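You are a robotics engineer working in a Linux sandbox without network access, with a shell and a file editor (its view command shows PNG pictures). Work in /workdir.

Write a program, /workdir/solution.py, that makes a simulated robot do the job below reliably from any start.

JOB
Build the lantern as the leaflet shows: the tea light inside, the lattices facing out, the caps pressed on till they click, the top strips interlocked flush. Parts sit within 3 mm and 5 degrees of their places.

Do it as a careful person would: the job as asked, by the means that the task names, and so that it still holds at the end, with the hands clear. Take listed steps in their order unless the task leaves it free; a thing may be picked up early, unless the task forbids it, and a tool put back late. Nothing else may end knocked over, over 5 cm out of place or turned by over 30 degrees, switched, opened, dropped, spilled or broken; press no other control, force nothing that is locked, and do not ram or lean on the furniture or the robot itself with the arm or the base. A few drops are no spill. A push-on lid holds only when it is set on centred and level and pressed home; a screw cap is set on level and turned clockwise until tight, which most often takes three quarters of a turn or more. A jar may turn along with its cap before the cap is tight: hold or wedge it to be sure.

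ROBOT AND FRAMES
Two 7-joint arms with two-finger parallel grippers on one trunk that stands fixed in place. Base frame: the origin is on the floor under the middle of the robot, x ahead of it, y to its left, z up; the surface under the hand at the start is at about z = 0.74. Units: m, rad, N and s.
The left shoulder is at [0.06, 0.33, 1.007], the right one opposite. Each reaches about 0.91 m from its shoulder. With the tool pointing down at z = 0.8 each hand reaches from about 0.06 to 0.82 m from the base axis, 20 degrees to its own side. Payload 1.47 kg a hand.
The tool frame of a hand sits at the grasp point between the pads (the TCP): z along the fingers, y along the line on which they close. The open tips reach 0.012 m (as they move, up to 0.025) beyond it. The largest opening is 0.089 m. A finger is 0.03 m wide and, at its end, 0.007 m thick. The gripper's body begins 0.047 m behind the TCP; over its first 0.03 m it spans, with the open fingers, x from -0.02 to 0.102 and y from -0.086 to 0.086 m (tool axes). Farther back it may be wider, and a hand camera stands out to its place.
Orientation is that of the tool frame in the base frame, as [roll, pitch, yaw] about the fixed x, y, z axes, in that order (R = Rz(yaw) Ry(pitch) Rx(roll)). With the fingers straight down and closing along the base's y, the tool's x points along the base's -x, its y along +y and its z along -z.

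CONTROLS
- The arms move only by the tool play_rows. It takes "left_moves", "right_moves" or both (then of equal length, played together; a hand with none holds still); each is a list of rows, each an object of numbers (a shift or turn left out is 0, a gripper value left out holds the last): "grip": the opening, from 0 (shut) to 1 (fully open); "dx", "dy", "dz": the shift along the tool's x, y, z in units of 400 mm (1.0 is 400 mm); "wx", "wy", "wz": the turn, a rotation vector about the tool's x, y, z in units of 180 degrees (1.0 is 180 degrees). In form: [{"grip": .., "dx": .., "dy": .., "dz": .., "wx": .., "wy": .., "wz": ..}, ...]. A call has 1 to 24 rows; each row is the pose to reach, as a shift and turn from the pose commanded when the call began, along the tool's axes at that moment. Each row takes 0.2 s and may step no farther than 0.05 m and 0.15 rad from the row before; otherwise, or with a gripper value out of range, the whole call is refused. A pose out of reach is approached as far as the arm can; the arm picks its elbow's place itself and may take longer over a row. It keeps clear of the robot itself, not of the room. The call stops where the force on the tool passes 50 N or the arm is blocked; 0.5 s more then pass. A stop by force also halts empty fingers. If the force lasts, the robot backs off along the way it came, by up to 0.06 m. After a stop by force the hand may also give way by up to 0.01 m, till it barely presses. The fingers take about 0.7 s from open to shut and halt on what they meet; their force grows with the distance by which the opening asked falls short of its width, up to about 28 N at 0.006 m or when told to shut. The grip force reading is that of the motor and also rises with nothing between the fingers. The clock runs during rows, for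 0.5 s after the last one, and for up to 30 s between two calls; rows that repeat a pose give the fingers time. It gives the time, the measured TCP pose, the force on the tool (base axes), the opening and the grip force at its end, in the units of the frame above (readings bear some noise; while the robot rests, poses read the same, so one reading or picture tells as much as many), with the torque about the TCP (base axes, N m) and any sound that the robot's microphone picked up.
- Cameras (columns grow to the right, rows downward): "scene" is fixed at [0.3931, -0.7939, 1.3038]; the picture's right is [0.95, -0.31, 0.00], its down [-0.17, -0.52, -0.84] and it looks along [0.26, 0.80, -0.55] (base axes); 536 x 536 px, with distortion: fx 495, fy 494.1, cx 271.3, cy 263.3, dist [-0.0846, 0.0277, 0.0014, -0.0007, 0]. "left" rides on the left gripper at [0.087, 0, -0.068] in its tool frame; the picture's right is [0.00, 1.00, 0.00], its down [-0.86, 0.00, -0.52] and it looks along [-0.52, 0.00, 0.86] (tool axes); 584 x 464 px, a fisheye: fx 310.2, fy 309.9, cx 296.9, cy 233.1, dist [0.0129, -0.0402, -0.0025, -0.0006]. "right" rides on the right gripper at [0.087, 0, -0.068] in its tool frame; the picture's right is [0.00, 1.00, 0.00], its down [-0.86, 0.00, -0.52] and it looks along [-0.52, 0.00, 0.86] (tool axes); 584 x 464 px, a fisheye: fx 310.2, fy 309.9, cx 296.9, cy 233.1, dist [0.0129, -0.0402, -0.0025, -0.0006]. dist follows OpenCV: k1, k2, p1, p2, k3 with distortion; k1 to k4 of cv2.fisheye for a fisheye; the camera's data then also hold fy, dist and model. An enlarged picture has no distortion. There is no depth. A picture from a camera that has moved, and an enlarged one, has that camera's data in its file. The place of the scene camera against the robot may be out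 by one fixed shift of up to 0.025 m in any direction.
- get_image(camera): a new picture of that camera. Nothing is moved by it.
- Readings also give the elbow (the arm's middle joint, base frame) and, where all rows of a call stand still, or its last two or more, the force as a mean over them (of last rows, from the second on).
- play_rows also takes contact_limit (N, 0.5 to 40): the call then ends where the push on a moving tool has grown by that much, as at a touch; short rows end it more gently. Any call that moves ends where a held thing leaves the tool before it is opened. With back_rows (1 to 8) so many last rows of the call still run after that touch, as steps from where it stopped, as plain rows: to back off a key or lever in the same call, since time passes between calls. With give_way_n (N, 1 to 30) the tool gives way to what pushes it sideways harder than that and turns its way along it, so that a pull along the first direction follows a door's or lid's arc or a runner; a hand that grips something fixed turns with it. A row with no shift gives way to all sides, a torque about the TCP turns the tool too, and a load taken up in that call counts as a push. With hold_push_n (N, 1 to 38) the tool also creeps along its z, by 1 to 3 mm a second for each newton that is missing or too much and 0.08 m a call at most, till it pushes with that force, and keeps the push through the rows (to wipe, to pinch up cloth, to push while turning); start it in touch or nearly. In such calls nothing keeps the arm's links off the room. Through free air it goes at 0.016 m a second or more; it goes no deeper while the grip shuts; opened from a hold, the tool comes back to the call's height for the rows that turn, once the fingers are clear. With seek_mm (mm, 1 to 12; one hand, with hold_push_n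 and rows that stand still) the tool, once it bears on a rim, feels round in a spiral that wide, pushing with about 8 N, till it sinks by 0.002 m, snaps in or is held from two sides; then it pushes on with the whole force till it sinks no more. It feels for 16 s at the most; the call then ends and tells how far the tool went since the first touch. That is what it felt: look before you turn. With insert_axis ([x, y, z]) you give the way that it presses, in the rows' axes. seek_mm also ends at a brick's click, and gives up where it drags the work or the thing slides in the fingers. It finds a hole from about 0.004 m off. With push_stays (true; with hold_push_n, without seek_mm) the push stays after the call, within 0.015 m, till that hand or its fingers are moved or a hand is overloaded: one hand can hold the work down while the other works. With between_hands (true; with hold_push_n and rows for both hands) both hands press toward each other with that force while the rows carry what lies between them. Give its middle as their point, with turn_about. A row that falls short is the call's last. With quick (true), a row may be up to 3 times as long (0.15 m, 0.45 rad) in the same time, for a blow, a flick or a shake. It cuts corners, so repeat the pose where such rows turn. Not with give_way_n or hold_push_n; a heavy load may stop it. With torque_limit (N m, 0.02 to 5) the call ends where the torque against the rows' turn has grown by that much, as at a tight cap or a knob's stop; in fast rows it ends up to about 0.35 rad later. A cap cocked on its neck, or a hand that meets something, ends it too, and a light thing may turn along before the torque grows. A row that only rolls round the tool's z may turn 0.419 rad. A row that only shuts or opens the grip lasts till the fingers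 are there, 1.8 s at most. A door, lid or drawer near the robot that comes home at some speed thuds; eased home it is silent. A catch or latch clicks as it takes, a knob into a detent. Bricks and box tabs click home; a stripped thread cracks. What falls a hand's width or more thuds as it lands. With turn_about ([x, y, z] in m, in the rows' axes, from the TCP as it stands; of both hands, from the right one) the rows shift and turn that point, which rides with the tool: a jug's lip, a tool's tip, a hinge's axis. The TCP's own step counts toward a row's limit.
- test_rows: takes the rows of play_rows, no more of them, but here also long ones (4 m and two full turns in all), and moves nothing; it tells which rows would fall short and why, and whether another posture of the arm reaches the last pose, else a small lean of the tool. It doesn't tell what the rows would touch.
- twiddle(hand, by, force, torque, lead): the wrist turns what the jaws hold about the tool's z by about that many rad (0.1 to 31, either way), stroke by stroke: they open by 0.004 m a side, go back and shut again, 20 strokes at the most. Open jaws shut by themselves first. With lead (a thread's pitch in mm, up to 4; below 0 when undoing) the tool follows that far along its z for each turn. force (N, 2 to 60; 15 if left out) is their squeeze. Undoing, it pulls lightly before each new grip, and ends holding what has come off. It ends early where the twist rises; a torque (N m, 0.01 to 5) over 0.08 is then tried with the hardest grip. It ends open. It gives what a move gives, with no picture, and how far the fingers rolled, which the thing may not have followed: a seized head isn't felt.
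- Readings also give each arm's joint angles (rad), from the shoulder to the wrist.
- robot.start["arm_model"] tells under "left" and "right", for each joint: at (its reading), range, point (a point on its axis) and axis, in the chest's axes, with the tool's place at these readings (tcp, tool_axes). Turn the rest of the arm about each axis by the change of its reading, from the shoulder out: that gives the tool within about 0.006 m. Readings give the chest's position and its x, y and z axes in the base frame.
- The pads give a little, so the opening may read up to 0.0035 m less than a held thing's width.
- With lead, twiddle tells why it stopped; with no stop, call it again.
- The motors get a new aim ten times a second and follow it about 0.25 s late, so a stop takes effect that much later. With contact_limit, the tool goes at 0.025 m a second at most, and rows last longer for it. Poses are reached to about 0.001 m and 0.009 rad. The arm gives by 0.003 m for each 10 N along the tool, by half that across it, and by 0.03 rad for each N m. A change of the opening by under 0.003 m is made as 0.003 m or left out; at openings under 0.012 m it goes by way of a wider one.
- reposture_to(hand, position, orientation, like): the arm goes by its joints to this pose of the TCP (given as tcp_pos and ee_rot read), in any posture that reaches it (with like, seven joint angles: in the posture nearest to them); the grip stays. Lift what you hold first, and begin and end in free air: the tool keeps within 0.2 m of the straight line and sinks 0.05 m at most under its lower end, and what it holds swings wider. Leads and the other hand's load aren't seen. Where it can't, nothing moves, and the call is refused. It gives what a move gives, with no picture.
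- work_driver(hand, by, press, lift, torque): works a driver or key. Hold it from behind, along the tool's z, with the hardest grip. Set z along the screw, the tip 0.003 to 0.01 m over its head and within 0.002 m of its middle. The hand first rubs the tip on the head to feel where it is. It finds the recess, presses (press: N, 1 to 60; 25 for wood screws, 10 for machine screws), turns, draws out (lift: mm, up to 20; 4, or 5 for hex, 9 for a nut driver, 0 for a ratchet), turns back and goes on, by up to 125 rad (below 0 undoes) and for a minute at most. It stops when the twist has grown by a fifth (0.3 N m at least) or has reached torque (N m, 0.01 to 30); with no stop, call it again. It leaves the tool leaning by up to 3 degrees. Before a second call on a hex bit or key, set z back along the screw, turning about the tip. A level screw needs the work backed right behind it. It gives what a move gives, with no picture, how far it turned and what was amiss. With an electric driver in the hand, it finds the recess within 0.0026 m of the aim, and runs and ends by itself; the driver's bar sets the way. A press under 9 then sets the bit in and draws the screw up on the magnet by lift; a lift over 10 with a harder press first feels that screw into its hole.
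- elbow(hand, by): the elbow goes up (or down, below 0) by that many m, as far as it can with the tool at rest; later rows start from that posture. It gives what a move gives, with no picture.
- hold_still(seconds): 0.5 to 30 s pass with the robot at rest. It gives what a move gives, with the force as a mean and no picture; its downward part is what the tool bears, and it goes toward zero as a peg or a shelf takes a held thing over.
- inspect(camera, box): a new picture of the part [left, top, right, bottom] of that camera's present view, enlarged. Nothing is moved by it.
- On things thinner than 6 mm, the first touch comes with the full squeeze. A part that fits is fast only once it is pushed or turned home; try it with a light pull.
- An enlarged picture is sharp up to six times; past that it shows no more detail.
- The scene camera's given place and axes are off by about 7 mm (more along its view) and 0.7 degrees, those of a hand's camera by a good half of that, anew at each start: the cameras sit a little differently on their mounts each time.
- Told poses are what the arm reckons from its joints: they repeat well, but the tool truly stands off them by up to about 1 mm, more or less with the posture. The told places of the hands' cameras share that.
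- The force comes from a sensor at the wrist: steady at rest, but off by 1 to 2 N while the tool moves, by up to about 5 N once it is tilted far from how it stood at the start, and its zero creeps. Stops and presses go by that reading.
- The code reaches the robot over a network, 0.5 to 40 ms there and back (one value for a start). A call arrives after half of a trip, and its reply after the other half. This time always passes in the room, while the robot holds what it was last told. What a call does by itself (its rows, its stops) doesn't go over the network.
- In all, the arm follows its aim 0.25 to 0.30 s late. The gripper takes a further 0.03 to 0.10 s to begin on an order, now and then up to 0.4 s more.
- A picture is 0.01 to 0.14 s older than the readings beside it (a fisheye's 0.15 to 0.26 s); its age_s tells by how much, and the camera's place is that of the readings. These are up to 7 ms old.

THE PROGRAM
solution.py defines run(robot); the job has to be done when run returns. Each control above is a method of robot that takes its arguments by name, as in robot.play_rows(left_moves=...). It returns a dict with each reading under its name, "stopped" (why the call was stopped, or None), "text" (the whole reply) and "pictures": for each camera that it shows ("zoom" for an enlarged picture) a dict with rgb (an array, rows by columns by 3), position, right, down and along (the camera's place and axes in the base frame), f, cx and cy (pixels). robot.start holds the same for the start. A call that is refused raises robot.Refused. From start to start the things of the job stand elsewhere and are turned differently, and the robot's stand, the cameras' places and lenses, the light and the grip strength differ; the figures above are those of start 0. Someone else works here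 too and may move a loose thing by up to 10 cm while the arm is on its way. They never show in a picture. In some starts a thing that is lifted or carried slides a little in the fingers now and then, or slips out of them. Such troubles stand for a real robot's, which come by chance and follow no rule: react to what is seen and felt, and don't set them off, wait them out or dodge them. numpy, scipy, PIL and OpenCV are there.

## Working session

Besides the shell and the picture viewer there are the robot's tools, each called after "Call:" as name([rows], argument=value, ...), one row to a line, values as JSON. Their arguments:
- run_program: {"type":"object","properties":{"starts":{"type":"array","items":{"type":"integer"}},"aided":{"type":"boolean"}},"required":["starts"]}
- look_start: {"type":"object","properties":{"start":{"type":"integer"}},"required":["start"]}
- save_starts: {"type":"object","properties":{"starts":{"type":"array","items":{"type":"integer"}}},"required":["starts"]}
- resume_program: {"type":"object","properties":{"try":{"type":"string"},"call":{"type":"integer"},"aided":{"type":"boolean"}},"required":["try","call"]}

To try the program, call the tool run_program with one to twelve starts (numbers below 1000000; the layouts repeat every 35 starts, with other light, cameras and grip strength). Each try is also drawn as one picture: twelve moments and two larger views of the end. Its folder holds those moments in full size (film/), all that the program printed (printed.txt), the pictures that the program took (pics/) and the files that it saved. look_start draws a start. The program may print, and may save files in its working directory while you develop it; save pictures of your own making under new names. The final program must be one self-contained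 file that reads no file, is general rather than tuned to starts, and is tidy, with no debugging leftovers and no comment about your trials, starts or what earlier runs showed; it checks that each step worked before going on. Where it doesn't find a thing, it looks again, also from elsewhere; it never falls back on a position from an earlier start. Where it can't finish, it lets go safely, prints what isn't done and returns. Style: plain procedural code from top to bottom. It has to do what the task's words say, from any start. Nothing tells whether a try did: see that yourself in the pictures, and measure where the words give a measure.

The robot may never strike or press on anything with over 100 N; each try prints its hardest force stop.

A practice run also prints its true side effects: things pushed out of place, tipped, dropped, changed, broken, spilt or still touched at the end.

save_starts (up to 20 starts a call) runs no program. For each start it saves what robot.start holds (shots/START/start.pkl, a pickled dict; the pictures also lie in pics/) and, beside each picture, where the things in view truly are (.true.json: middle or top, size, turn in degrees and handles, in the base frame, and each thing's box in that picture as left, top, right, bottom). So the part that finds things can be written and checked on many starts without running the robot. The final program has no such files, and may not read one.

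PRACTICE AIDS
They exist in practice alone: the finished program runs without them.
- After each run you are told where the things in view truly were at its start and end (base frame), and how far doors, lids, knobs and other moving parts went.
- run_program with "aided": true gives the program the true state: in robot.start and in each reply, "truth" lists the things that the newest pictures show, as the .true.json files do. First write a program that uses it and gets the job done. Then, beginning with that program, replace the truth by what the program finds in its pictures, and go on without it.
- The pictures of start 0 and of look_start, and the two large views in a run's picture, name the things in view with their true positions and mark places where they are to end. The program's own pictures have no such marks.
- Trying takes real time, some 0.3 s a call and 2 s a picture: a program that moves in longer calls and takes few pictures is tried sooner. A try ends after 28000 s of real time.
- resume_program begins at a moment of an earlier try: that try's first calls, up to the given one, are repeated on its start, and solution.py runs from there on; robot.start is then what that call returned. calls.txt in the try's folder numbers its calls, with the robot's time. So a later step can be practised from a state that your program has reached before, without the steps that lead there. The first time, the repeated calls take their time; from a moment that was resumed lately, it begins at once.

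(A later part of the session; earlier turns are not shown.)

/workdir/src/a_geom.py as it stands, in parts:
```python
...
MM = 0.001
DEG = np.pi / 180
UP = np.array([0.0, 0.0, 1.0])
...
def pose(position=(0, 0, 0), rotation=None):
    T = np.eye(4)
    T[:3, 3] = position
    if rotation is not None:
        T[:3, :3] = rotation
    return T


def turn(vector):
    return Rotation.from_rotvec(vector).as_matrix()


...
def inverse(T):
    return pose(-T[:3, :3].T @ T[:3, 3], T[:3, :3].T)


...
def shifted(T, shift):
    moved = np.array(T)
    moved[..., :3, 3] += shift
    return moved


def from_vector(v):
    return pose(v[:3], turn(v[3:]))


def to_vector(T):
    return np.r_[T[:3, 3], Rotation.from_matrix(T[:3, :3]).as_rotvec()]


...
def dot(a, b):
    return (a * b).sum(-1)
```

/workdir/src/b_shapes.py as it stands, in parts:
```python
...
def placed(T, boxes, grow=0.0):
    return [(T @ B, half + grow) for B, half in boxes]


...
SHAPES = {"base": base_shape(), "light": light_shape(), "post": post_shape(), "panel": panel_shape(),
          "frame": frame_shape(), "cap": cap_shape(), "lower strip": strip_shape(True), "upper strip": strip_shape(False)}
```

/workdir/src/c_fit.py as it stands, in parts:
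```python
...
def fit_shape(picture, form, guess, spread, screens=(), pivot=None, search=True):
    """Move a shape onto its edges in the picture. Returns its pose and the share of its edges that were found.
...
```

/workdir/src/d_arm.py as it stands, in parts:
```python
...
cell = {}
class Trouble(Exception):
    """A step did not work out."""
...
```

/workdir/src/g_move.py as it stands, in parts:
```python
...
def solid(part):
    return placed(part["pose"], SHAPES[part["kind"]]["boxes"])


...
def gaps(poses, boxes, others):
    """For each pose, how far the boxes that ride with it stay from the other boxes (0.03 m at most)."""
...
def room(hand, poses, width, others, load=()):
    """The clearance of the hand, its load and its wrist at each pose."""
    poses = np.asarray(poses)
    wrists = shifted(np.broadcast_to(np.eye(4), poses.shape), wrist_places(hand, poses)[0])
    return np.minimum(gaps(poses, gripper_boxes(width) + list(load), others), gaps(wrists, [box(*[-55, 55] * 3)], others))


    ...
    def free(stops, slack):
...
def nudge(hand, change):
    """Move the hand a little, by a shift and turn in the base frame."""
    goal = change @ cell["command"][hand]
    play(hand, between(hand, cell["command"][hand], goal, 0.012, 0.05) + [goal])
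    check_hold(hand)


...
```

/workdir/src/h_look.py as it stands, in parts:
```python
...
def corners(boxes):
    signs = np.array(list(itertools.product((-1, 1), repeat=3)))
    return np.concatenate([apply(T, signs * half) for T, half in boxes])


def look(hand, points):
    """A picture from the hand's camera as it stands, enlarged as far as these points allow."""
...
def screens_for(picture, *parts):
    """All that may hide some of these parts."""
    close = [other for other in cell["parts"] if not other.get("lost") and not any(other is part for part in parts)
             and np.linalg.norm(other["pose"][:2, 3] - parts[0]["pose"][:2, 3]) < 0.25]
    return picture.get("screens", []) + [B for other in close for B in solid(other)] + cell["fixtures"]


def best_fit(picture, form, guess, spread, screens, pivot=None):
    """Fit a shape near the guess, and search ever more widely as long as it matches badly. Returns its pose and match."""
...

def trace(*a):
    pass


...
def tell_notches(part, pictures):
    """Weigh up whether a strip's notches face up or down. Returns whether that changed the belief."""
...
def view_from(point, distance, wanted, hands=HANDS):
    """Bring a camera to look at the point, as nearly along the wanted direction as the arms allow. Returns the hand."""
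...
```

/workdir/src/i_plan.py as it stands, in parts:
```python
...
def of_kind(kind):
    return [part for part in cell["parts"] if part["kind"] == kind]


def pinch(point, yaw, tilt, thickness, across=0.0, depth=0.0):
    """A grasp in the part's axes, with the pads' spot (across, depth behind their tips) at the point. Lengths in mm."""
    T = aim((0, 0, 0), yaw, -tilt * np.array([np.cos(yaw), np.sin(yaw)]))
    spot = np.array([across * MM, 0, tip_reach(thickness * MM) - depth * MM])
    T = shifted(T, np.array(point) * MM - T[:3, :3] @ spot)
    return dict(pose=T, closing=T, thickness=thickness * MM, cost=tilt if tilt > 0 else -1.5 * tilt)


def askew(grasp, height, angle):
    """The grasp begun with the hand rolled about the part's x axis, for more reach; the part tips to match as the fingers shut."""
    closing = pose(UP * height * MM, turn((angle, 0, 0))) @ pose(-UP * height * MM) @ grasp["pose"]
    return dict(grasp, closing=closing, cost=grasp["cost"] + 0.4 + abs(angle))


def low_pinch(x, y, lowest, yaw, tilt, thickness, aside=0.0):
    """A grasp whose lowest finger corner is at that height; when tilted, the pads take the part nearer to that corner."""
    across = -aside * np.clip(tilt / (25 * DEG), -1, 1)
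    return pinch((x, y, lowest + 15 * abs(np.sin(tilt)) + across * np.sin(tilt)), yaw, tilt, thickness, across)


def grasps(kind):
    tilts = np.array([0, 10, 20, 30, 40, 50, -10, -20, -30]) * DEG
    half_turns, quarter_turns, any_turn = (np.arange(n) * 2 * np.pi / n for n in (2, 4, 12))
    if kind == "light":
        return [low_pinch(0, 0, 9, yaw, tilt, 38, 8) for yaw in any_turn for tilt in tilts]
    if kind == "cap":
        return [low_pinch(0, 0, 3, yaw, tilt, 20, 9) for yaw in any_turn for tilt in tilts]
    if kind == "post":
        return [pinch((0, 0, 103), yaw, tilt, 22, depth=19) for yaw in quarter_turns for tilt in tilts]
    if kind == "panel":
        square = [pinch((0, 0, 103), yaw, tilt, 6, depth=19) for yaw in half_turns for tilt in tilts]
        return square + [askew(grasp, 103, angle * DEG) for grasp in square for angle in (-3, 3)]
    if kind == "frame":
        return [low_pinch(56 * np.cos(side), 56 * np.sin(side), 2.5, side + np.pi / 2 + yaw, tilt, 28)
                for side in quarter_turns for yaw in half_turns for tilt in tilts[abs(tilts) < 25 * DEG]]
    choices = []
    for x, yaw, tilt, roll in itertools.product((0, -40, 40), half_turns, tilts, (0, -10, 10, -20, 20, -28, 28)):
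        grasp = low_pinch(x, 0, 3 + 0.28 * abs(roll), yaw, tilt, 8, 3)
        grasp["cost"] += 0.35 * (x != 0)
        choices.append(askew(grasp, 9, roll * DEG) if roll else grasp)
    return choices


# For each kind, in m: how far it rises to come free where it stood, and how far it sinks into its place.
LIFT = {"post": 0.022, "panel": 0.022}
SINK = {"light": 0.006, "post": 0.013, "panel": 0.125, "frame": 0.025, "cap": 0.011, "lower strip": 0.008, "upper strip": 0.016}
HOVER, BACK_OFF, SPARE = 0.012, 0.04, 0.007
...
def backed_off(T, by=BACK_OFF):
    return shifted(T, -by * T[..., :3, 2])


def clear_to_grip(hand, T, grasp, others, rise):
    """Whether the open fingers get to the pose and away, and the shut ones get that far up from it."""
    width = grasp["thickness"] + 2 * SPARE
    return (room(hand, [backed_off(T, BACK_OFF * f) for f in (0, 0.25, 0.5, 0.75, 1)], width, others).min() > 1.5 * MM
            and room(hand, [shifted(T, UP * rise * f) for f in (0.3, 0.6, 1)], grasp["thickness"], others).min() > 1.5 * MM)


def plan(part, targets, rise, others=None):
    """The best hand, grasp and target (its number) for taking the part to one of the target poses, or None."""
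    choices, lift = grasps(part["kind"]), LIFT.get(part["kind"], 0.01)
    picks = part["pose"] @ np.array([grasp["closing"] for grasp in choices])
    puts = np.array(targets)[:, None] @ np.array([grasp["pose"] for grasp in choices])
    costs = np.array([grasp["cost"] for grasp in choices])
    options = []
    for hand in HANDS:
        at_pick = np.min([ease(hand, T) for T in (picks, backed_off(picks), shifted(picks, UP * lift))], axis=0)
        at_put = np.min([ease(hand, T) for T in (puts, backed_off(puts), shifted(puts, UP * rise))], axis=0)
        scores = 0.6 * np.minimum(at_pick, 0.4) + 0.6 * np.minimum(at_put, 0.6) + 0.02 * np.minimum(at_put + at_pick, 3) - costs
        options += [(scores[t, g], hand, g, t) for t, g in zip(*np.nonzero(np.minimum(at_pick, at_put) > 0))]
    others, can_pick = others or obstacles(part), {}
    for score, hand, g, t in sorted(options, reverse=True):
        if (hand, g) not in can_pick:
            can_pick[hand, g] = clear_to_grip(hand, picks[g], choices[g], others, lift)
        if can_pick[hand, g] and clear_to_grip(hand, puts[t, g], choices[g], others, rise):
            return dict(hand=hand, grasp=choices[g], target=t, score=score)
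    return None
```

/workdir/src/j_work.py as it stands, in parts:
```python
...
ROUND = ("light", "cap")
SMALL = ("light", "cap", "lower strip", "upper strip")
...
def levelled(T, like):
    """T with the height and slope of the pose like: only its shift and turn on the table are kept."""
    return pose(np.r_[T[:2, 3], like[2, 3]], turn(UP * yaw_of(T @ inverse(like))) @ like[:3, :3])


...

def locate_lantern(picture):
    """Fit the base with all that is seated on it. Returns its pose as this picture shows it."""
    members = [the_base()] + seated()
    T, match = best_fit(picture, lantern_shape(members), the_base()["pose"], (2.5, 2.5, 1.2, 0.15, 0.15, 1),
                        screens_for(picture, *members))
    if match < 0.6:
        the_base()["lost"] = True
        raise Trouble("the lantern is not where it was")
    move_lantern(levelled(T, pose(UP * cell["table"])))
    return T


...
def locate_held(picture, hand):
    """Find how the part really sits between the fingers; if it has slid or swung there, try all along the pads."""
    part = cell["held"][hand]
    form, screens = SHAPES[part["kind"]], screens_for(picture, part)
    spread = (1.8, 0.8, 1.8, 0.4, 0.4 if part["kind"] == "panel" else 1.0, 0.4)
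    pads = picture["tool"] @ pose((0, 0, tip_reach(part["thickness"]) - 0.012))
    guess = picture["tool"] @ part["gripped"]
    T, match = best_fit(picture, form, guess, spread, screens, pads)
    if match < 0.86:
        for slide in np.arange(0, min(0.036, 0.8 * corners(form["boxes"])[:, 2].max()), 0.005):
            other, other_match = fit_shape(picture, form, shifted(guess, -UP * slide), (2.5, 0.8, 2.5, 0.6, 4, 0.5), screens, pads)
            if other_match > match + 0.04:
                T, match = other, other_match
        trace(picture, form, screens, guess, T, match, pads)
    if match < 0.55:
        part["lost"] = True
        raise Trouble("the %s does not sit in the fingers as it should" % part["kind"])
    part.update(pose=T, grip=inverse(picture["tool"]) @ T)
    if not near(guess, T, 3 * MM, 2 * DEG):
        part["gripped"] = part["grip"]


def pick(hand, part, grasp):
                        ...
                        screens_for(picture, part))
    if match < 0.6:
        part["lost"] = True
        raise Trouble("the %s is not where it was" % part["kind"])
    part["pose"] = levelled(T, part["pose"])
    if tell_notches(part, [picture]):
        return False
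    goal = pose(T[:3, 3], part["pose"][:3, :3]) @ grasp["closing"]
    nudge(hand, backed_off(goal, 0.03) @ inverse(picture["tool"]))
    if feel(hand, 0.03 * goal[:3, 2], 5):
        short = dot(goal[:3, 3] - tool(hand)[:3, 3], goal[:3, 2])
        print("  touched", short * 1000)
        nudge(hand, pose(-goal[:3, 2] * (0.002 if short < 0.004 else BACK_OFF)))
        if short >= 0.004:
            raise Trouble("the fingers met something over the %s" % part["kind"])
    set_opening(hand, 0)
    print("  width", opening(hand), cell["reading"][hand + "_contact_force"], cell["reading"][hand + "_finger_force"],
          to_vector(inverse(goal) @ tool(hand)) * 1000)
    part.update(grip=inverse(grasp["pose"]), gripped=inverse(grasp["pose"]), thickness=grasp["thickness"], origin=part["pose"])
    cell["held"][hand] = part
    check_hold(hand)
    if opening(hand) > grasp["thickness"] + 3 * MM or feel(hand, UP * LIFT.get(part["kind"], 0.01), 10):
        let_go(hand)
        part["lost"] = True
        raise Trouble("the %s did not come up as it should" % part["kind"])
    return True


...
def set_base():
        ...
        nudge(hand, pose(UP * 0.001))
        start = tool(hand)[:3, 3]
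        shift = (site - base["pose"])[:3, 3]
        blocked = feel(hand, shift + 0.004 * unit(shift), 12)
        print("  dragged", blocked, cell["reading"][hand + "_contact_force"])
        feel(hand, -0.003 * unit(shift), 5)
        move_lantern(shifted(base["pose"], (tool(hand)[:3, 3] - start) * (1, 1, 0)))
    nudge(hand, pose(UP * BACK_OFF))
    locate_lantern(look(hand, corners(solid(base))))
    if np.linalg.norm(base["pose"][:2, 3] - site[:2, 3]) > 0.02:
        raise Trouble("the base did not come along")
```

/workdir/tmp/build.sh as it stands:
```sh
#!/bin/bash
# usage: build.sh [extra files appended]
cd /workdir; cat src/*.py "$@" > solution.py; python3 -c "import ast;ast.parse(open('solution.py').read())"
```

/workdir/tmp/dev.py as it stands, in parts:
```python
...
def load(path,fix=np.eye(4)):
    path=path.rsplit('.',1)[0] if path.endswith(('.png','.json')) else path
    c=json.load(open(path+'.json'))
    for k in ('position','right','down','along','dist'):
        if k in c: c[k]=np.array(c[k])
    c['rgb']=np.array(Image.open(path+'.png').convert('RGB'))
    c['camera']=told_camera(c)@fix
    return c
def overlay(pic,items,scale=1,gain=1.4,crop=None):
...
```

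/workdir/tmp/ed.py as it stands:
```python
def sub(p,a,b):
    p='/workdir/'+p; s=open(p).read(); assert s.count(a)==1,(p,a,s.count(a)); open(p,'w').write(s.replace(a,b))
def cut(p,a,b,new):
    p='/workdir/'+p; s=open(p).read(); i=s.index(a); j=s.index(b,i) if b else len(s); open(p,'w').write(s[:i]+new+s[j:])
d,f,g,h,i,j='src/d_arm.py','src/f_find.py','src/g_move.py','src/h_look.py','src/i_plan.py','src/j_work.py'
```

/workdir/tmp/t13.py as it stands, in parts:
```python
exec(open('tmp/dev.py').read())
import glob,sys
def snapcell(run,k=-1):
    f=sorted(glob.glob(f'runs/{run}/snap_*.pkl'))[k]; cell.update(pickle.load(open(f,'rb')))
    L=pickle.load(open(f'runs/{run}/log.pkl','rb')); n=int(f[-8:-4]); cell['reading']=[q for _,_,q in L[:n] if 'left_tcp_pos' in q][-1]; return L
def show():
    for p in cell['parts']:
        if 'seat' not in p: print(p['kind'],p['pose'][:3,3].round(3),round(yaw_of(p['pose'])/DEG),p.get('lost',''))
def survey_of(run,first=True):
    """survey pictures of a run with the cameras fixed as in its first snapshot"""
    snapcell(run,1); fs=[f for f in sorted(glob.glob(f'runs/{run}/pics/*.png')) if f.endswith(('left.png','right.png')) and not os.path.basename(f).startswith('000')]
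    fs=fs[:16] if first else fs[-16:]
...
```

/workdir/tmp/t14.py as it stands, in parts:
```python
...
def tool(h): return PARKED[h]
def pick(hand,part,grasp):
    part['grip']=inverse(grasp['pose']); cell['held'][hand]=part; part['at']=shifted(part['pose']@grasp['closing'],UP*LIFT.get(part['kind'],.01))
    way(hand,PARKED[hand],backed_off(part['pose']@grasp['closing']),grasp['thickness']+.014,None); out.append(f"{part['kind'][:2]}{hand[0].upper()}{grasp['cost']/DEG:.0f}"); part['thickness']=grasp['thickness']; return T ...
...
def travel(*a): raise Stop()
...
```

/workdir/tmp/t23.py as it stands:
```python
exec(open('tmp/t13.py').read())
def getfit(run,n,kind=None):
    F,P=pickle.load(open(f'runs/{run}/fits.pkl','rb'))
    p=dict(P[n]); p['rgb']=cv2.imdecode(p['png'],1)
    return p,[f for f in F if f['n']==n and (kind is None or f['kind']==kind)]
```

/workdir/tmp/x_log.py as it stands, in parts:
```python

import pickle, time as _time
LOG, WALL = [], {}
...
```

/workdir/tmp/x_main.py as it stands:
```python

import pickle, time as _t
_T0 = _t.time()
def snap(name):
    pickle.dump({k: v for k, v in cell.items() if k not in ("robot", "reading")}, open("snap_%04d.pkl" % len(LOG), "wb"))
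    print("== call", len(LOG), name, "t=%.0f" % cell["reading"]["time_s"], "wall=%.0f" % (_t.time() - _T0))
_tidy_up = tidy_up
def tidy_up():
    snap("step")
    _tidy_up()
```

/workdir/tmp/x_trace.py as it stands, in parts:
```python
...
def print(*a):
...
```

```bash
cd /workdir && cat > tmp/e.py <<'EOF'
exec(open('tmp/ed.py').read())
sub(i,'''    return dict(pose=T, closing=T, thickness=thickness * MM, cost=tilt if tilt > 0 else -1.5 * tilt)''',
'''    return dict(pose=T, closing=T, thickness=thickness * MM, width=thickness * MM + 2 * SPARE, cost=tilt if tilt > 0 else -1.5 * tilt)''')
cut(i,'def askew(','def low_pinch(','''def askew(grasp, point, roll, swivel):
    """The grasp begun with the hand rolled or swivelled about the point, for more reach; the part turns to match as the fingers shut."""
    closing = pose(np.array(point) * MM, turn((roll, 0, swivel))) @ pose(-np.array(point) * MM) @ grasp["pose"]
    return dict(grasp, closing=closing, width=grasp["width"] + 0.044 * abs(np.tan(swivel)), cost=grasp["cost"] + 0.4 + abs(roll) + abs(swivel))


''')
cut(i,'def grasps(','# For each kind','''def grasps(kind):
    tilts = np.array([0, 10, 20, 30, 40, 45, 50, 55, -10, -20, -30]) * DEG
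    half_turns, quarter_turns, any_turn = (np.arange(n) * 2 * np.pi / n for n in (2, 4, 24))
    if kind == "light":
        return [low_pinch(0, 0, 9, yaw, tilt, 38, 8) for yaw in any_turn for tilt in tilts]
    if kind == "cap":
        return [low_pinch(0, 0, 3, yaw, tilt, 20, 9) for yaw in any_turn for tilt in tilts]
    if kind == "post":
        return [pinch((0, 0, 103), yaw, tilt, 22, depth=19) for yaw in quarter_turns for tilt in tilts]
    if kind == "panel":
        square = [pinch((0, 0, 103), yaw, tilt, 6, depth=19) for yaw in half_turns for tilt in tilts]
        return square + [askew(grasp, (0, 0, 103), roll * DEG, 0) for grasp in square for roll in (-3, 3)]
    if kind == "frame":
        return [low_pinch(56 * np.cos(side), 56 * np.sin(side), 2.5, side + np.pi / 2 + yaw, tilt, 28)
                for side in quarter_turns for yaw in half_turns for tilt in tilts[abs(tilts) < 25 * DEG]]
    choices = []
    for x, yaw, tilt, swivel in itertools.product((0, -40, 40), half_turns, tilts, (0, -15, 15, -30, 30, -45, 45)):
        grasp = low_pinch(x, 0, 3, yaw, tilt, 8, 3)
        grasp["cost"] += 0.35 * (x != 0)
        if not swivel or not x:
            choices.append(askew(grasp, (x, 0, 0), 0, swivel * DEG) if swivel else grasp)
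    return choices


''')
cut(i,'def clear_to_grip(','def plan(','''def clear_to_grip(hand, T, grasp, width, others, rise):
    """Whether the fingers, open that far, get to the pose and away, and the shut ones get that far up from it."""
    return (room(hand, [backed_off(T, BACK_OFF * f) for f in (0, 0.25, 0.5, 0.75, 1)], width, others).min() > 1.5 * MM
            and room(hand, [shifted(T, UP * rise * f) for f in (0.3, 0.6, 1)], grasp["thickness"], others).min() > 1.5 * MM)


def clear_to_turn(part, grasp, others):
    """Whether the part has room to turn as the fingers shut on it."""
    swing = to_vector(grasp["closing"] @ inverse(grasp["pose"]))
    clear = gaps([part["pose"] @ from_vector(f * swing) for f in np.linspace(0, 1, 5)], SHAPES[part["kind"]]["boxes"], others[1:])
    return clear[0] < 0 or clear.min() > min(clear[0], 6 * MM) - 1 * MM


''')
sub(i,'''clear_to_grip(hand, picks[g], choices[g], others, lift)''','''clear_to_grip(hand, picks[g], choices[g], choices[g]["width"], others, lift) and clear_to_turn(part, choices[g], others)''')
sub(i,'''clear_to_grip(hand, puts[t, g], choices[g], others, rise)''','''clear_to_grip(hand, puts[t, g], choices[g], choices[g]["thickness"] + 2 * SPARE, others, rise)''')
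cut(j,'def pick(','    nudge(hand, backed_off(goal, 0.03)','''def locate_part(picture, part, lengthwise=2.5):
    """Fit a loose part as it was thought to lie, or leaning if that matches far better. Returns its pose as this picture shows it."""
    form, screens, spin = SHAPES[part["kind"]], screens_for(picture, part), 0.01 if part["kind"] in ROUND else 1.5
    T, match = best_fit(picture, form, part["pose"], (lengthwise, 2.5, 0.7, 0.2, 0.2, spin), screens)
    resting = levelled(T, part["pose"])
    if match < 0.85 and part["kind"] not in SMALL:
        leaning, leaning_match = best_fit(picture, form, part["pose"], (2.5, 2.5, 1, 2, 2, spin), screens)
        if leaning_match > match + 0.1:
            T, match, resting = leaning, leaning_match, leaning
    if match < 0.6:
        part["lost"] = True
        raise Trouble("the %s is not where it was" % part["kind"])
    part["pose"] = resting
    return pose(T[:3, 3], resting[:3, :3])


def pick(hand, part, grasp):
    """Look at the part from just above it, grip it and lift it free. Returns False if it has to be planned anew."""
    is_strip = part["kind"].endswith("strip")
    if is_strip:  # Only a view from the side shows its notches, and tells its middle well.
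        side = part["pose"][:3, 1] * np.sign(dot(part["pose"][:3, 1], part["pose"][:3, 3] - cell["shoulder"][hand]))
        picture = look(view_from(part["pose"][:3, 3], 0.2, 0.6 * side - UP, [hand]), corners(solid(part)))
        locate_part(picture, part)
        if tell_notches(part, [picture]):
            return False
    planned = part["pose"]
    travel(hand, backed_off(planned @ grasp["closing"]), grasp["width"])
    picture = look(hand, corners(solid(part)))
    goal = locate_part(picture, part, 0.3 if is_strip else 2.5) @ grasp["closing"]
    if np.arccos(min(1, planned[:3, 2] @ part["pose"][:3, 2])) > 2 * DEG:
        return False
''')
sub(j,'''thickness=grasp["thickness"], origin=part["pose"])''','''thickness=grasp["thickness"],
                origin=levelled(part["pose"] @ grasp["closing"] @ inverse(grasp["pose"]), part["pose"]))''')
sub(j,'''def locate_lantern(picture):''','''def locate_lantern(picture, doubt=1):''')
sub(j,'''(2.5, 2.5, 1.2, 0.15, 0.15, 1),''','''(2.5 * doubt ** 0.3, 2.5 * doubt ** 0.3, 1.2, 0.15, 0.15, doubt),''')
sub(j,'''    locate_lantern(look(hand, corners(solid(base))))''','''    locate_lantern(look(hand, corners(placed(np.eye(4), solid(base), 0.01))), 5)''')
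EOF
python3 tmp/e.py && python3 tmp/t14.py 020_start93 020_start76 020_start71 015_start60 020_start80 015_start39 015_start61 014_start42 020_start92 2>&1 | tail -12; grep -n "leaning\|Trouble" runs/020_start92/printed.txt | head -3; grep -n "#4[01] \|call 2[23]" runs/020_start92/trace.txt
```

```text
020_start93 loL0> caL-0> caL-0> liL-0 poL20 poL-0 poL-0 poL-0 paL10 paL-0 paL-0 paL-0 frL-0 caR45 caL-0 caL-0 caL-0 loL30 loL0 upR10> upL0 upL0 9.4
020_start76 loL0> liL-0 poR20 poR10 poL-0 poL-0 paL-0 paL-0 paL-0 paL-0 frL-0 caR10 caR-0 caR10 caL10 loR0 loL0 upR108> upR0 upL0 8.9
020_start71 liL-0> liL-0 poL10 poL-0 poL-0 poL-0 paL-0 paL-0 paL-0 paL-0 frL-0 caR20 caR10 caR20 caL-0 loR98 loL0 upL0 upL0 8.0
015_start60 liR-0> caL-0> liR-0 poR20 poR-0 poR-0 poL-0 paL-0 paL-0 paL-0 paL-0 frL-0 caR40 caL-0 caL-0 caR10 loR93 loR0 upR0 upR0 7.1
020_start80 caL-0> liL-0 poR10 poR-0 poL-0 poL-0 paL-0 paL-0 paL-0 paL-0 frL-0 caR-0 caR-0 caL10 caL-0 loR40 loR0 upR0 upR0 7.4
015_start39 loR0> liR-0 poR10 poR-0 poL-0 poL-0 paL-0 paL-0 paL-0 paL-0 frL-0 caR40 caR-0 caL-0 caL-0 loL0 loL0 upR0 upR0 6.0
015_start61 liL-0 poL-0 poL-0 poL-0 poL-0 paL-0 paL-0 paL-0 paL-0 frL-0 caR20 caL-0 caL10 caL-0 loL20 loL10 upL0 upL0 4.8
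014_start42 liL-0> loR10> caR-0> liL-0 poR10 poR-0 poL-0 poL-0 paL-0 paL-0 paL-0 paL-0 frL-0 caR-0 caR-0 caR10 caL-0 loR58 loL0 upR0 upR0 10.5
020_start92 loL0> loL0> caL-0> liR10 poR10 poR-0 poL-0 poL-0 paL-0 paL-0 paL-0 paL-0 frL-0 caR20 caR-0 caR10 caL-0 loL0 loL0 upR0 upR0 21.7
1:239 Trouble: the panel did not come up as it should
2:274 Trouble: the panel is not to be found
3:308 Trouble: the panel is not to be found
172:    #40 lantern m=0.91 [-0.09  0.2  -0.01  0.    0.12 -0.1 ]
173:    #40 lantern m=0.95 [-0.14  0.   -0.14 -0.02 -0.05  0.02]
174:    #40 panel m=0.94 [0.12 0.05 0.24 0.08 0.08 0.06]
176:== call 231 step t=460 wall=592
178:    #41 panel m=0.70 [-1.86 -4.32 -0.07  0.45  0.05 -4.6 ]
181:== call 239 step t=474 wall=602
```

```bash
cd /workdir && cat > tmp/e.py <<'EOF'
exec(open('tmp/ed.py').read())
sub(j,'''part["pose"][:3, 3] - cell["shoulder"][hand]))''','''cell["shoulder"][hand] - part["pose"][:3, 3]))''')
EOF
python3 tmp/e.py; cat > tmp/t24.py <<'EOF'
exec(open('tmp/t23.py').read())
run='020_start92'; cell.update(pickle.load(open(f'runs/{run}/snap_0231.pkl','rb')))
p,fs=getfit(run,41); f=fs[0]
part=min([q for q in of_kind('panel') if 'seat' not in q],key=lambda q:np.linalg.norm(q['pose']-f['guess']))
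def trace(p,form,s,g,T,m,pv): print(round(m,2),to_vector(inverse(g)@T)/([MM]*3+[DEG]*3))
T=locate_part(p,part)
Image.fromarray(overlay(p,[('panel',f['T'],f['screens']),('panel',T,f['screens'])],scale=1.5,gain=1.2)).save('tmp/m.png')
EOF
python3 tmp/t24.py
```

```text
0.71 [-2.48 -4.33  0.39  0.44 -0.03 -4.59]
0.69 [-4.76 -1.69 -0.23  1.74  4.03 -4.38]
```

View /workdir/tmp/m.png

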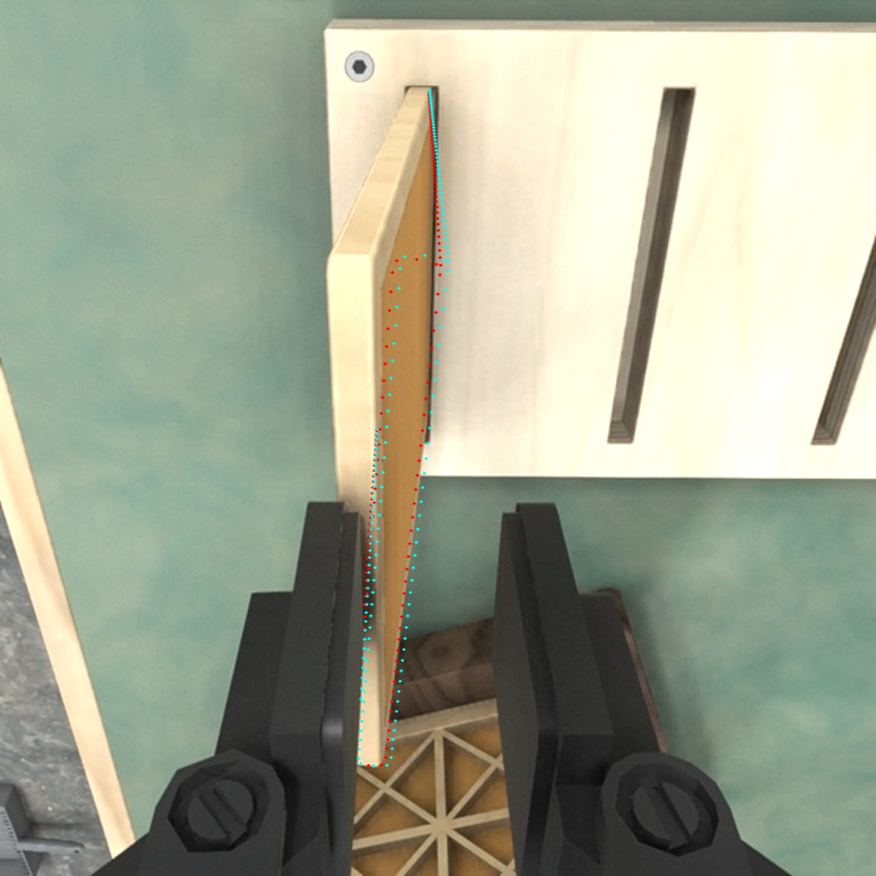

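```bash
cd /workdir && cat > tmp/e.py <<'EOF'
exec(open('tmp/ed.py').read())
sub(j,'''    if match < 0.85 and part["kind"] not in SMALL:''','''    if match < 0.85 and part["kind"] == "panel":''')
sub(j,'''(2.5, 2.5, 1, 2, 2, spin)''','''(1.5, 1, 0.5, 3, 0.2, 0.5)''')
sub(j,'''"""Fit a loose part as it was thought to lie, or leaning if that matches far better. Returns its pose as this picture shows it."""''','''"""Fit a loose part; a panel may have come to lean in its slot. Returns its pose as this picture shows it."""''')
EOF
python3 tmp/e.py; python3 tmp/t24.py; bash tmp/build.sh tmp/x_main.py tmp/x_trace.py tmp/x_log.py
```

```text
0.71 [-2.48 -4.33  0.39  0.44 -0.03 -4.59]
0.62 [-0.39  0.01  0.02  1.59 -0.02 -0.97]
```

```bash
cd /workdir && cat >> tmp/t24.py <<'EOF'
res=[]
for r in np.arange(-8,8.1,1):
    T,m=fit_shape(p,SHAPES['panel'],f['guess']@pose((0,0,0),turn((r*DEG,0,0))),(1.5,1,.5,.5,.2,.5),f['screens'])
    res.append((m,r,T)); print(r,round(m,2),to_vector(inverse(f['guess'])@T)/([MM]*3+[DEG]*3))
T=max(res,key=lambda r:r[0])[2]
Image.fromarray(overlay(p,[('panel',f['guess'],f['screens']),('panel',T,f['screens'])],scale=1.5,gain=1.2)).save('tmp/m.png')
EOF
python3 tmp/t24.py
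```

```text
0.71 [-2.48 -4.33  0.39  0.44 -0.03 -4.59]
0.62 [-0.39  0.01  0.02  1.59 -0.02 -0.97]
-8.0 0.24 [ 0.31  2.34 -0.01 -9.27  0.   -0.42]
-7.0 0.13 [-0.26  0.92 -0.07 -7.55 -0.02 -0.08]
-6.0 0.18 [ 1.05 -2.04  0.23 -5.    0.03  0.04]
-5.0 0.25 [-0.32 -3.17  0.17 -3.35  0.01  0.7 ]
-4.0 0.3 [ 0.09 -2.95  0.02 -2.56  0.01 -0.59]
-3.0 0.34 [-0.35 -2.07 -0.   -2.01 -0.01 -1.02]
-2.0 0.46 [-1.4  -2.91  0.04 -0.27 -0.07 -0.11]
-1.0 0.52 [-0.93 -1.5  -0.05  0.64 -0.01 -0.24]
0.0 0.61 [-0.86 -0.69 -0.    1.16 -0.03 -0.77]
1.0 0.6 [-0.61 -0.1   0.02  1.5  -0.02 -0.91]
2.0 0.72 [-0.94 -0.62 -0.3   4.02 -0.05  0.35]
3.0 0.81 [-0.63  0.55 -0.33  4.62 -0.04  0.15]
4.0 0.86 [-0.94  1.05 -0.22  4.89 -0.07  0.02]
5.0 0.86 [-1.05  1.27 -0.15  5.01 -0.06 -0.05]
6.0 0.89 [-1.45  1.55  0.04  5.16 -0.11 -0.11]
7.0 0.94 [-1.64  1.77  0.14  5.27 -0.1  -0.16]
8.0 0.34 [ 0.77  1.79  0.23  7.77 -0.01  0.19]
```

```bash
cd /workdir && cat > tmp/e.py <<'EOF'
exec(open('tmp/ed.py').read())
sub(h,'''def trace(*a):''','''def better_fit(picture, form, T, match, guesses, spread, screens, pivot=None):
    """The pose and match given, unless a fit from one of the other guesses is clearly better."""
    for guess in guesses:
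        other, other_match = fit_shape(picture, form, guess, spread, screens, pivot)
        if other_match > match + 0.04:
            T, match = other, other_match
    trace(picture, form, screens, guesses[0], T, match, pivot)
    return T, match


def trace(*a):''')
cut(j,'''        for slide in np.arange(0, min(0.036''','''    if match < 0.55:
        part["lost"] = True
        raise Trouble("the %s does not sit in the fingers''','''        slid = [shifted(guess, -UP * slide) for slide in np.arange(0, min(0.036, 0.8 * corners(form["boxes"])[:, 2].max()), 0.005)]
        T, match = better_fit(picture, form, T, match, slid, (2.5, 0.8, 2.5, 0.6, 4, 0.5), screens, pads)
''')
cut(j,'''    resting = levelled(T, part["pose"])''','''    if match < 0.6:
        part["lost"] = True
        raise Trouble("the %s is not where it was" % part["kind"])''','''    resting = levelled(T, part["pose"])
    if match < 0.85 and part["kind"] == "panel":
        leaning = [part["pose"] @ pose(UP * 0.015, turn((lean * DEG, 0, 0))) @ pose(-UP * 0.015) for lean in range(-6, 7, 2)]
        T, match = better_fit(picture, form, T, match, leaning, (1.5, 1, 0.5, 0.7, 0.2, 0.5), screens)
        resting = pose(np.r_[T[:2, 3], resting[2, 3]], T[:3, :3])
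''')
EOF
python3 tmp/e.py; sed -i '/^res=\[\]/,$d' tmp/t24.py; python3 tmp/t24.py; bash tmp/build.sh tmp/x_main.py tmp/x_trace.py tmp/x_log.py
```

```text
0.71 [-2.48 -4.33  0.39  0.44 -0.03 -4.59]
0.94 [-1.53  3.19  0.33 11.2  -0.1  -0.13]
```

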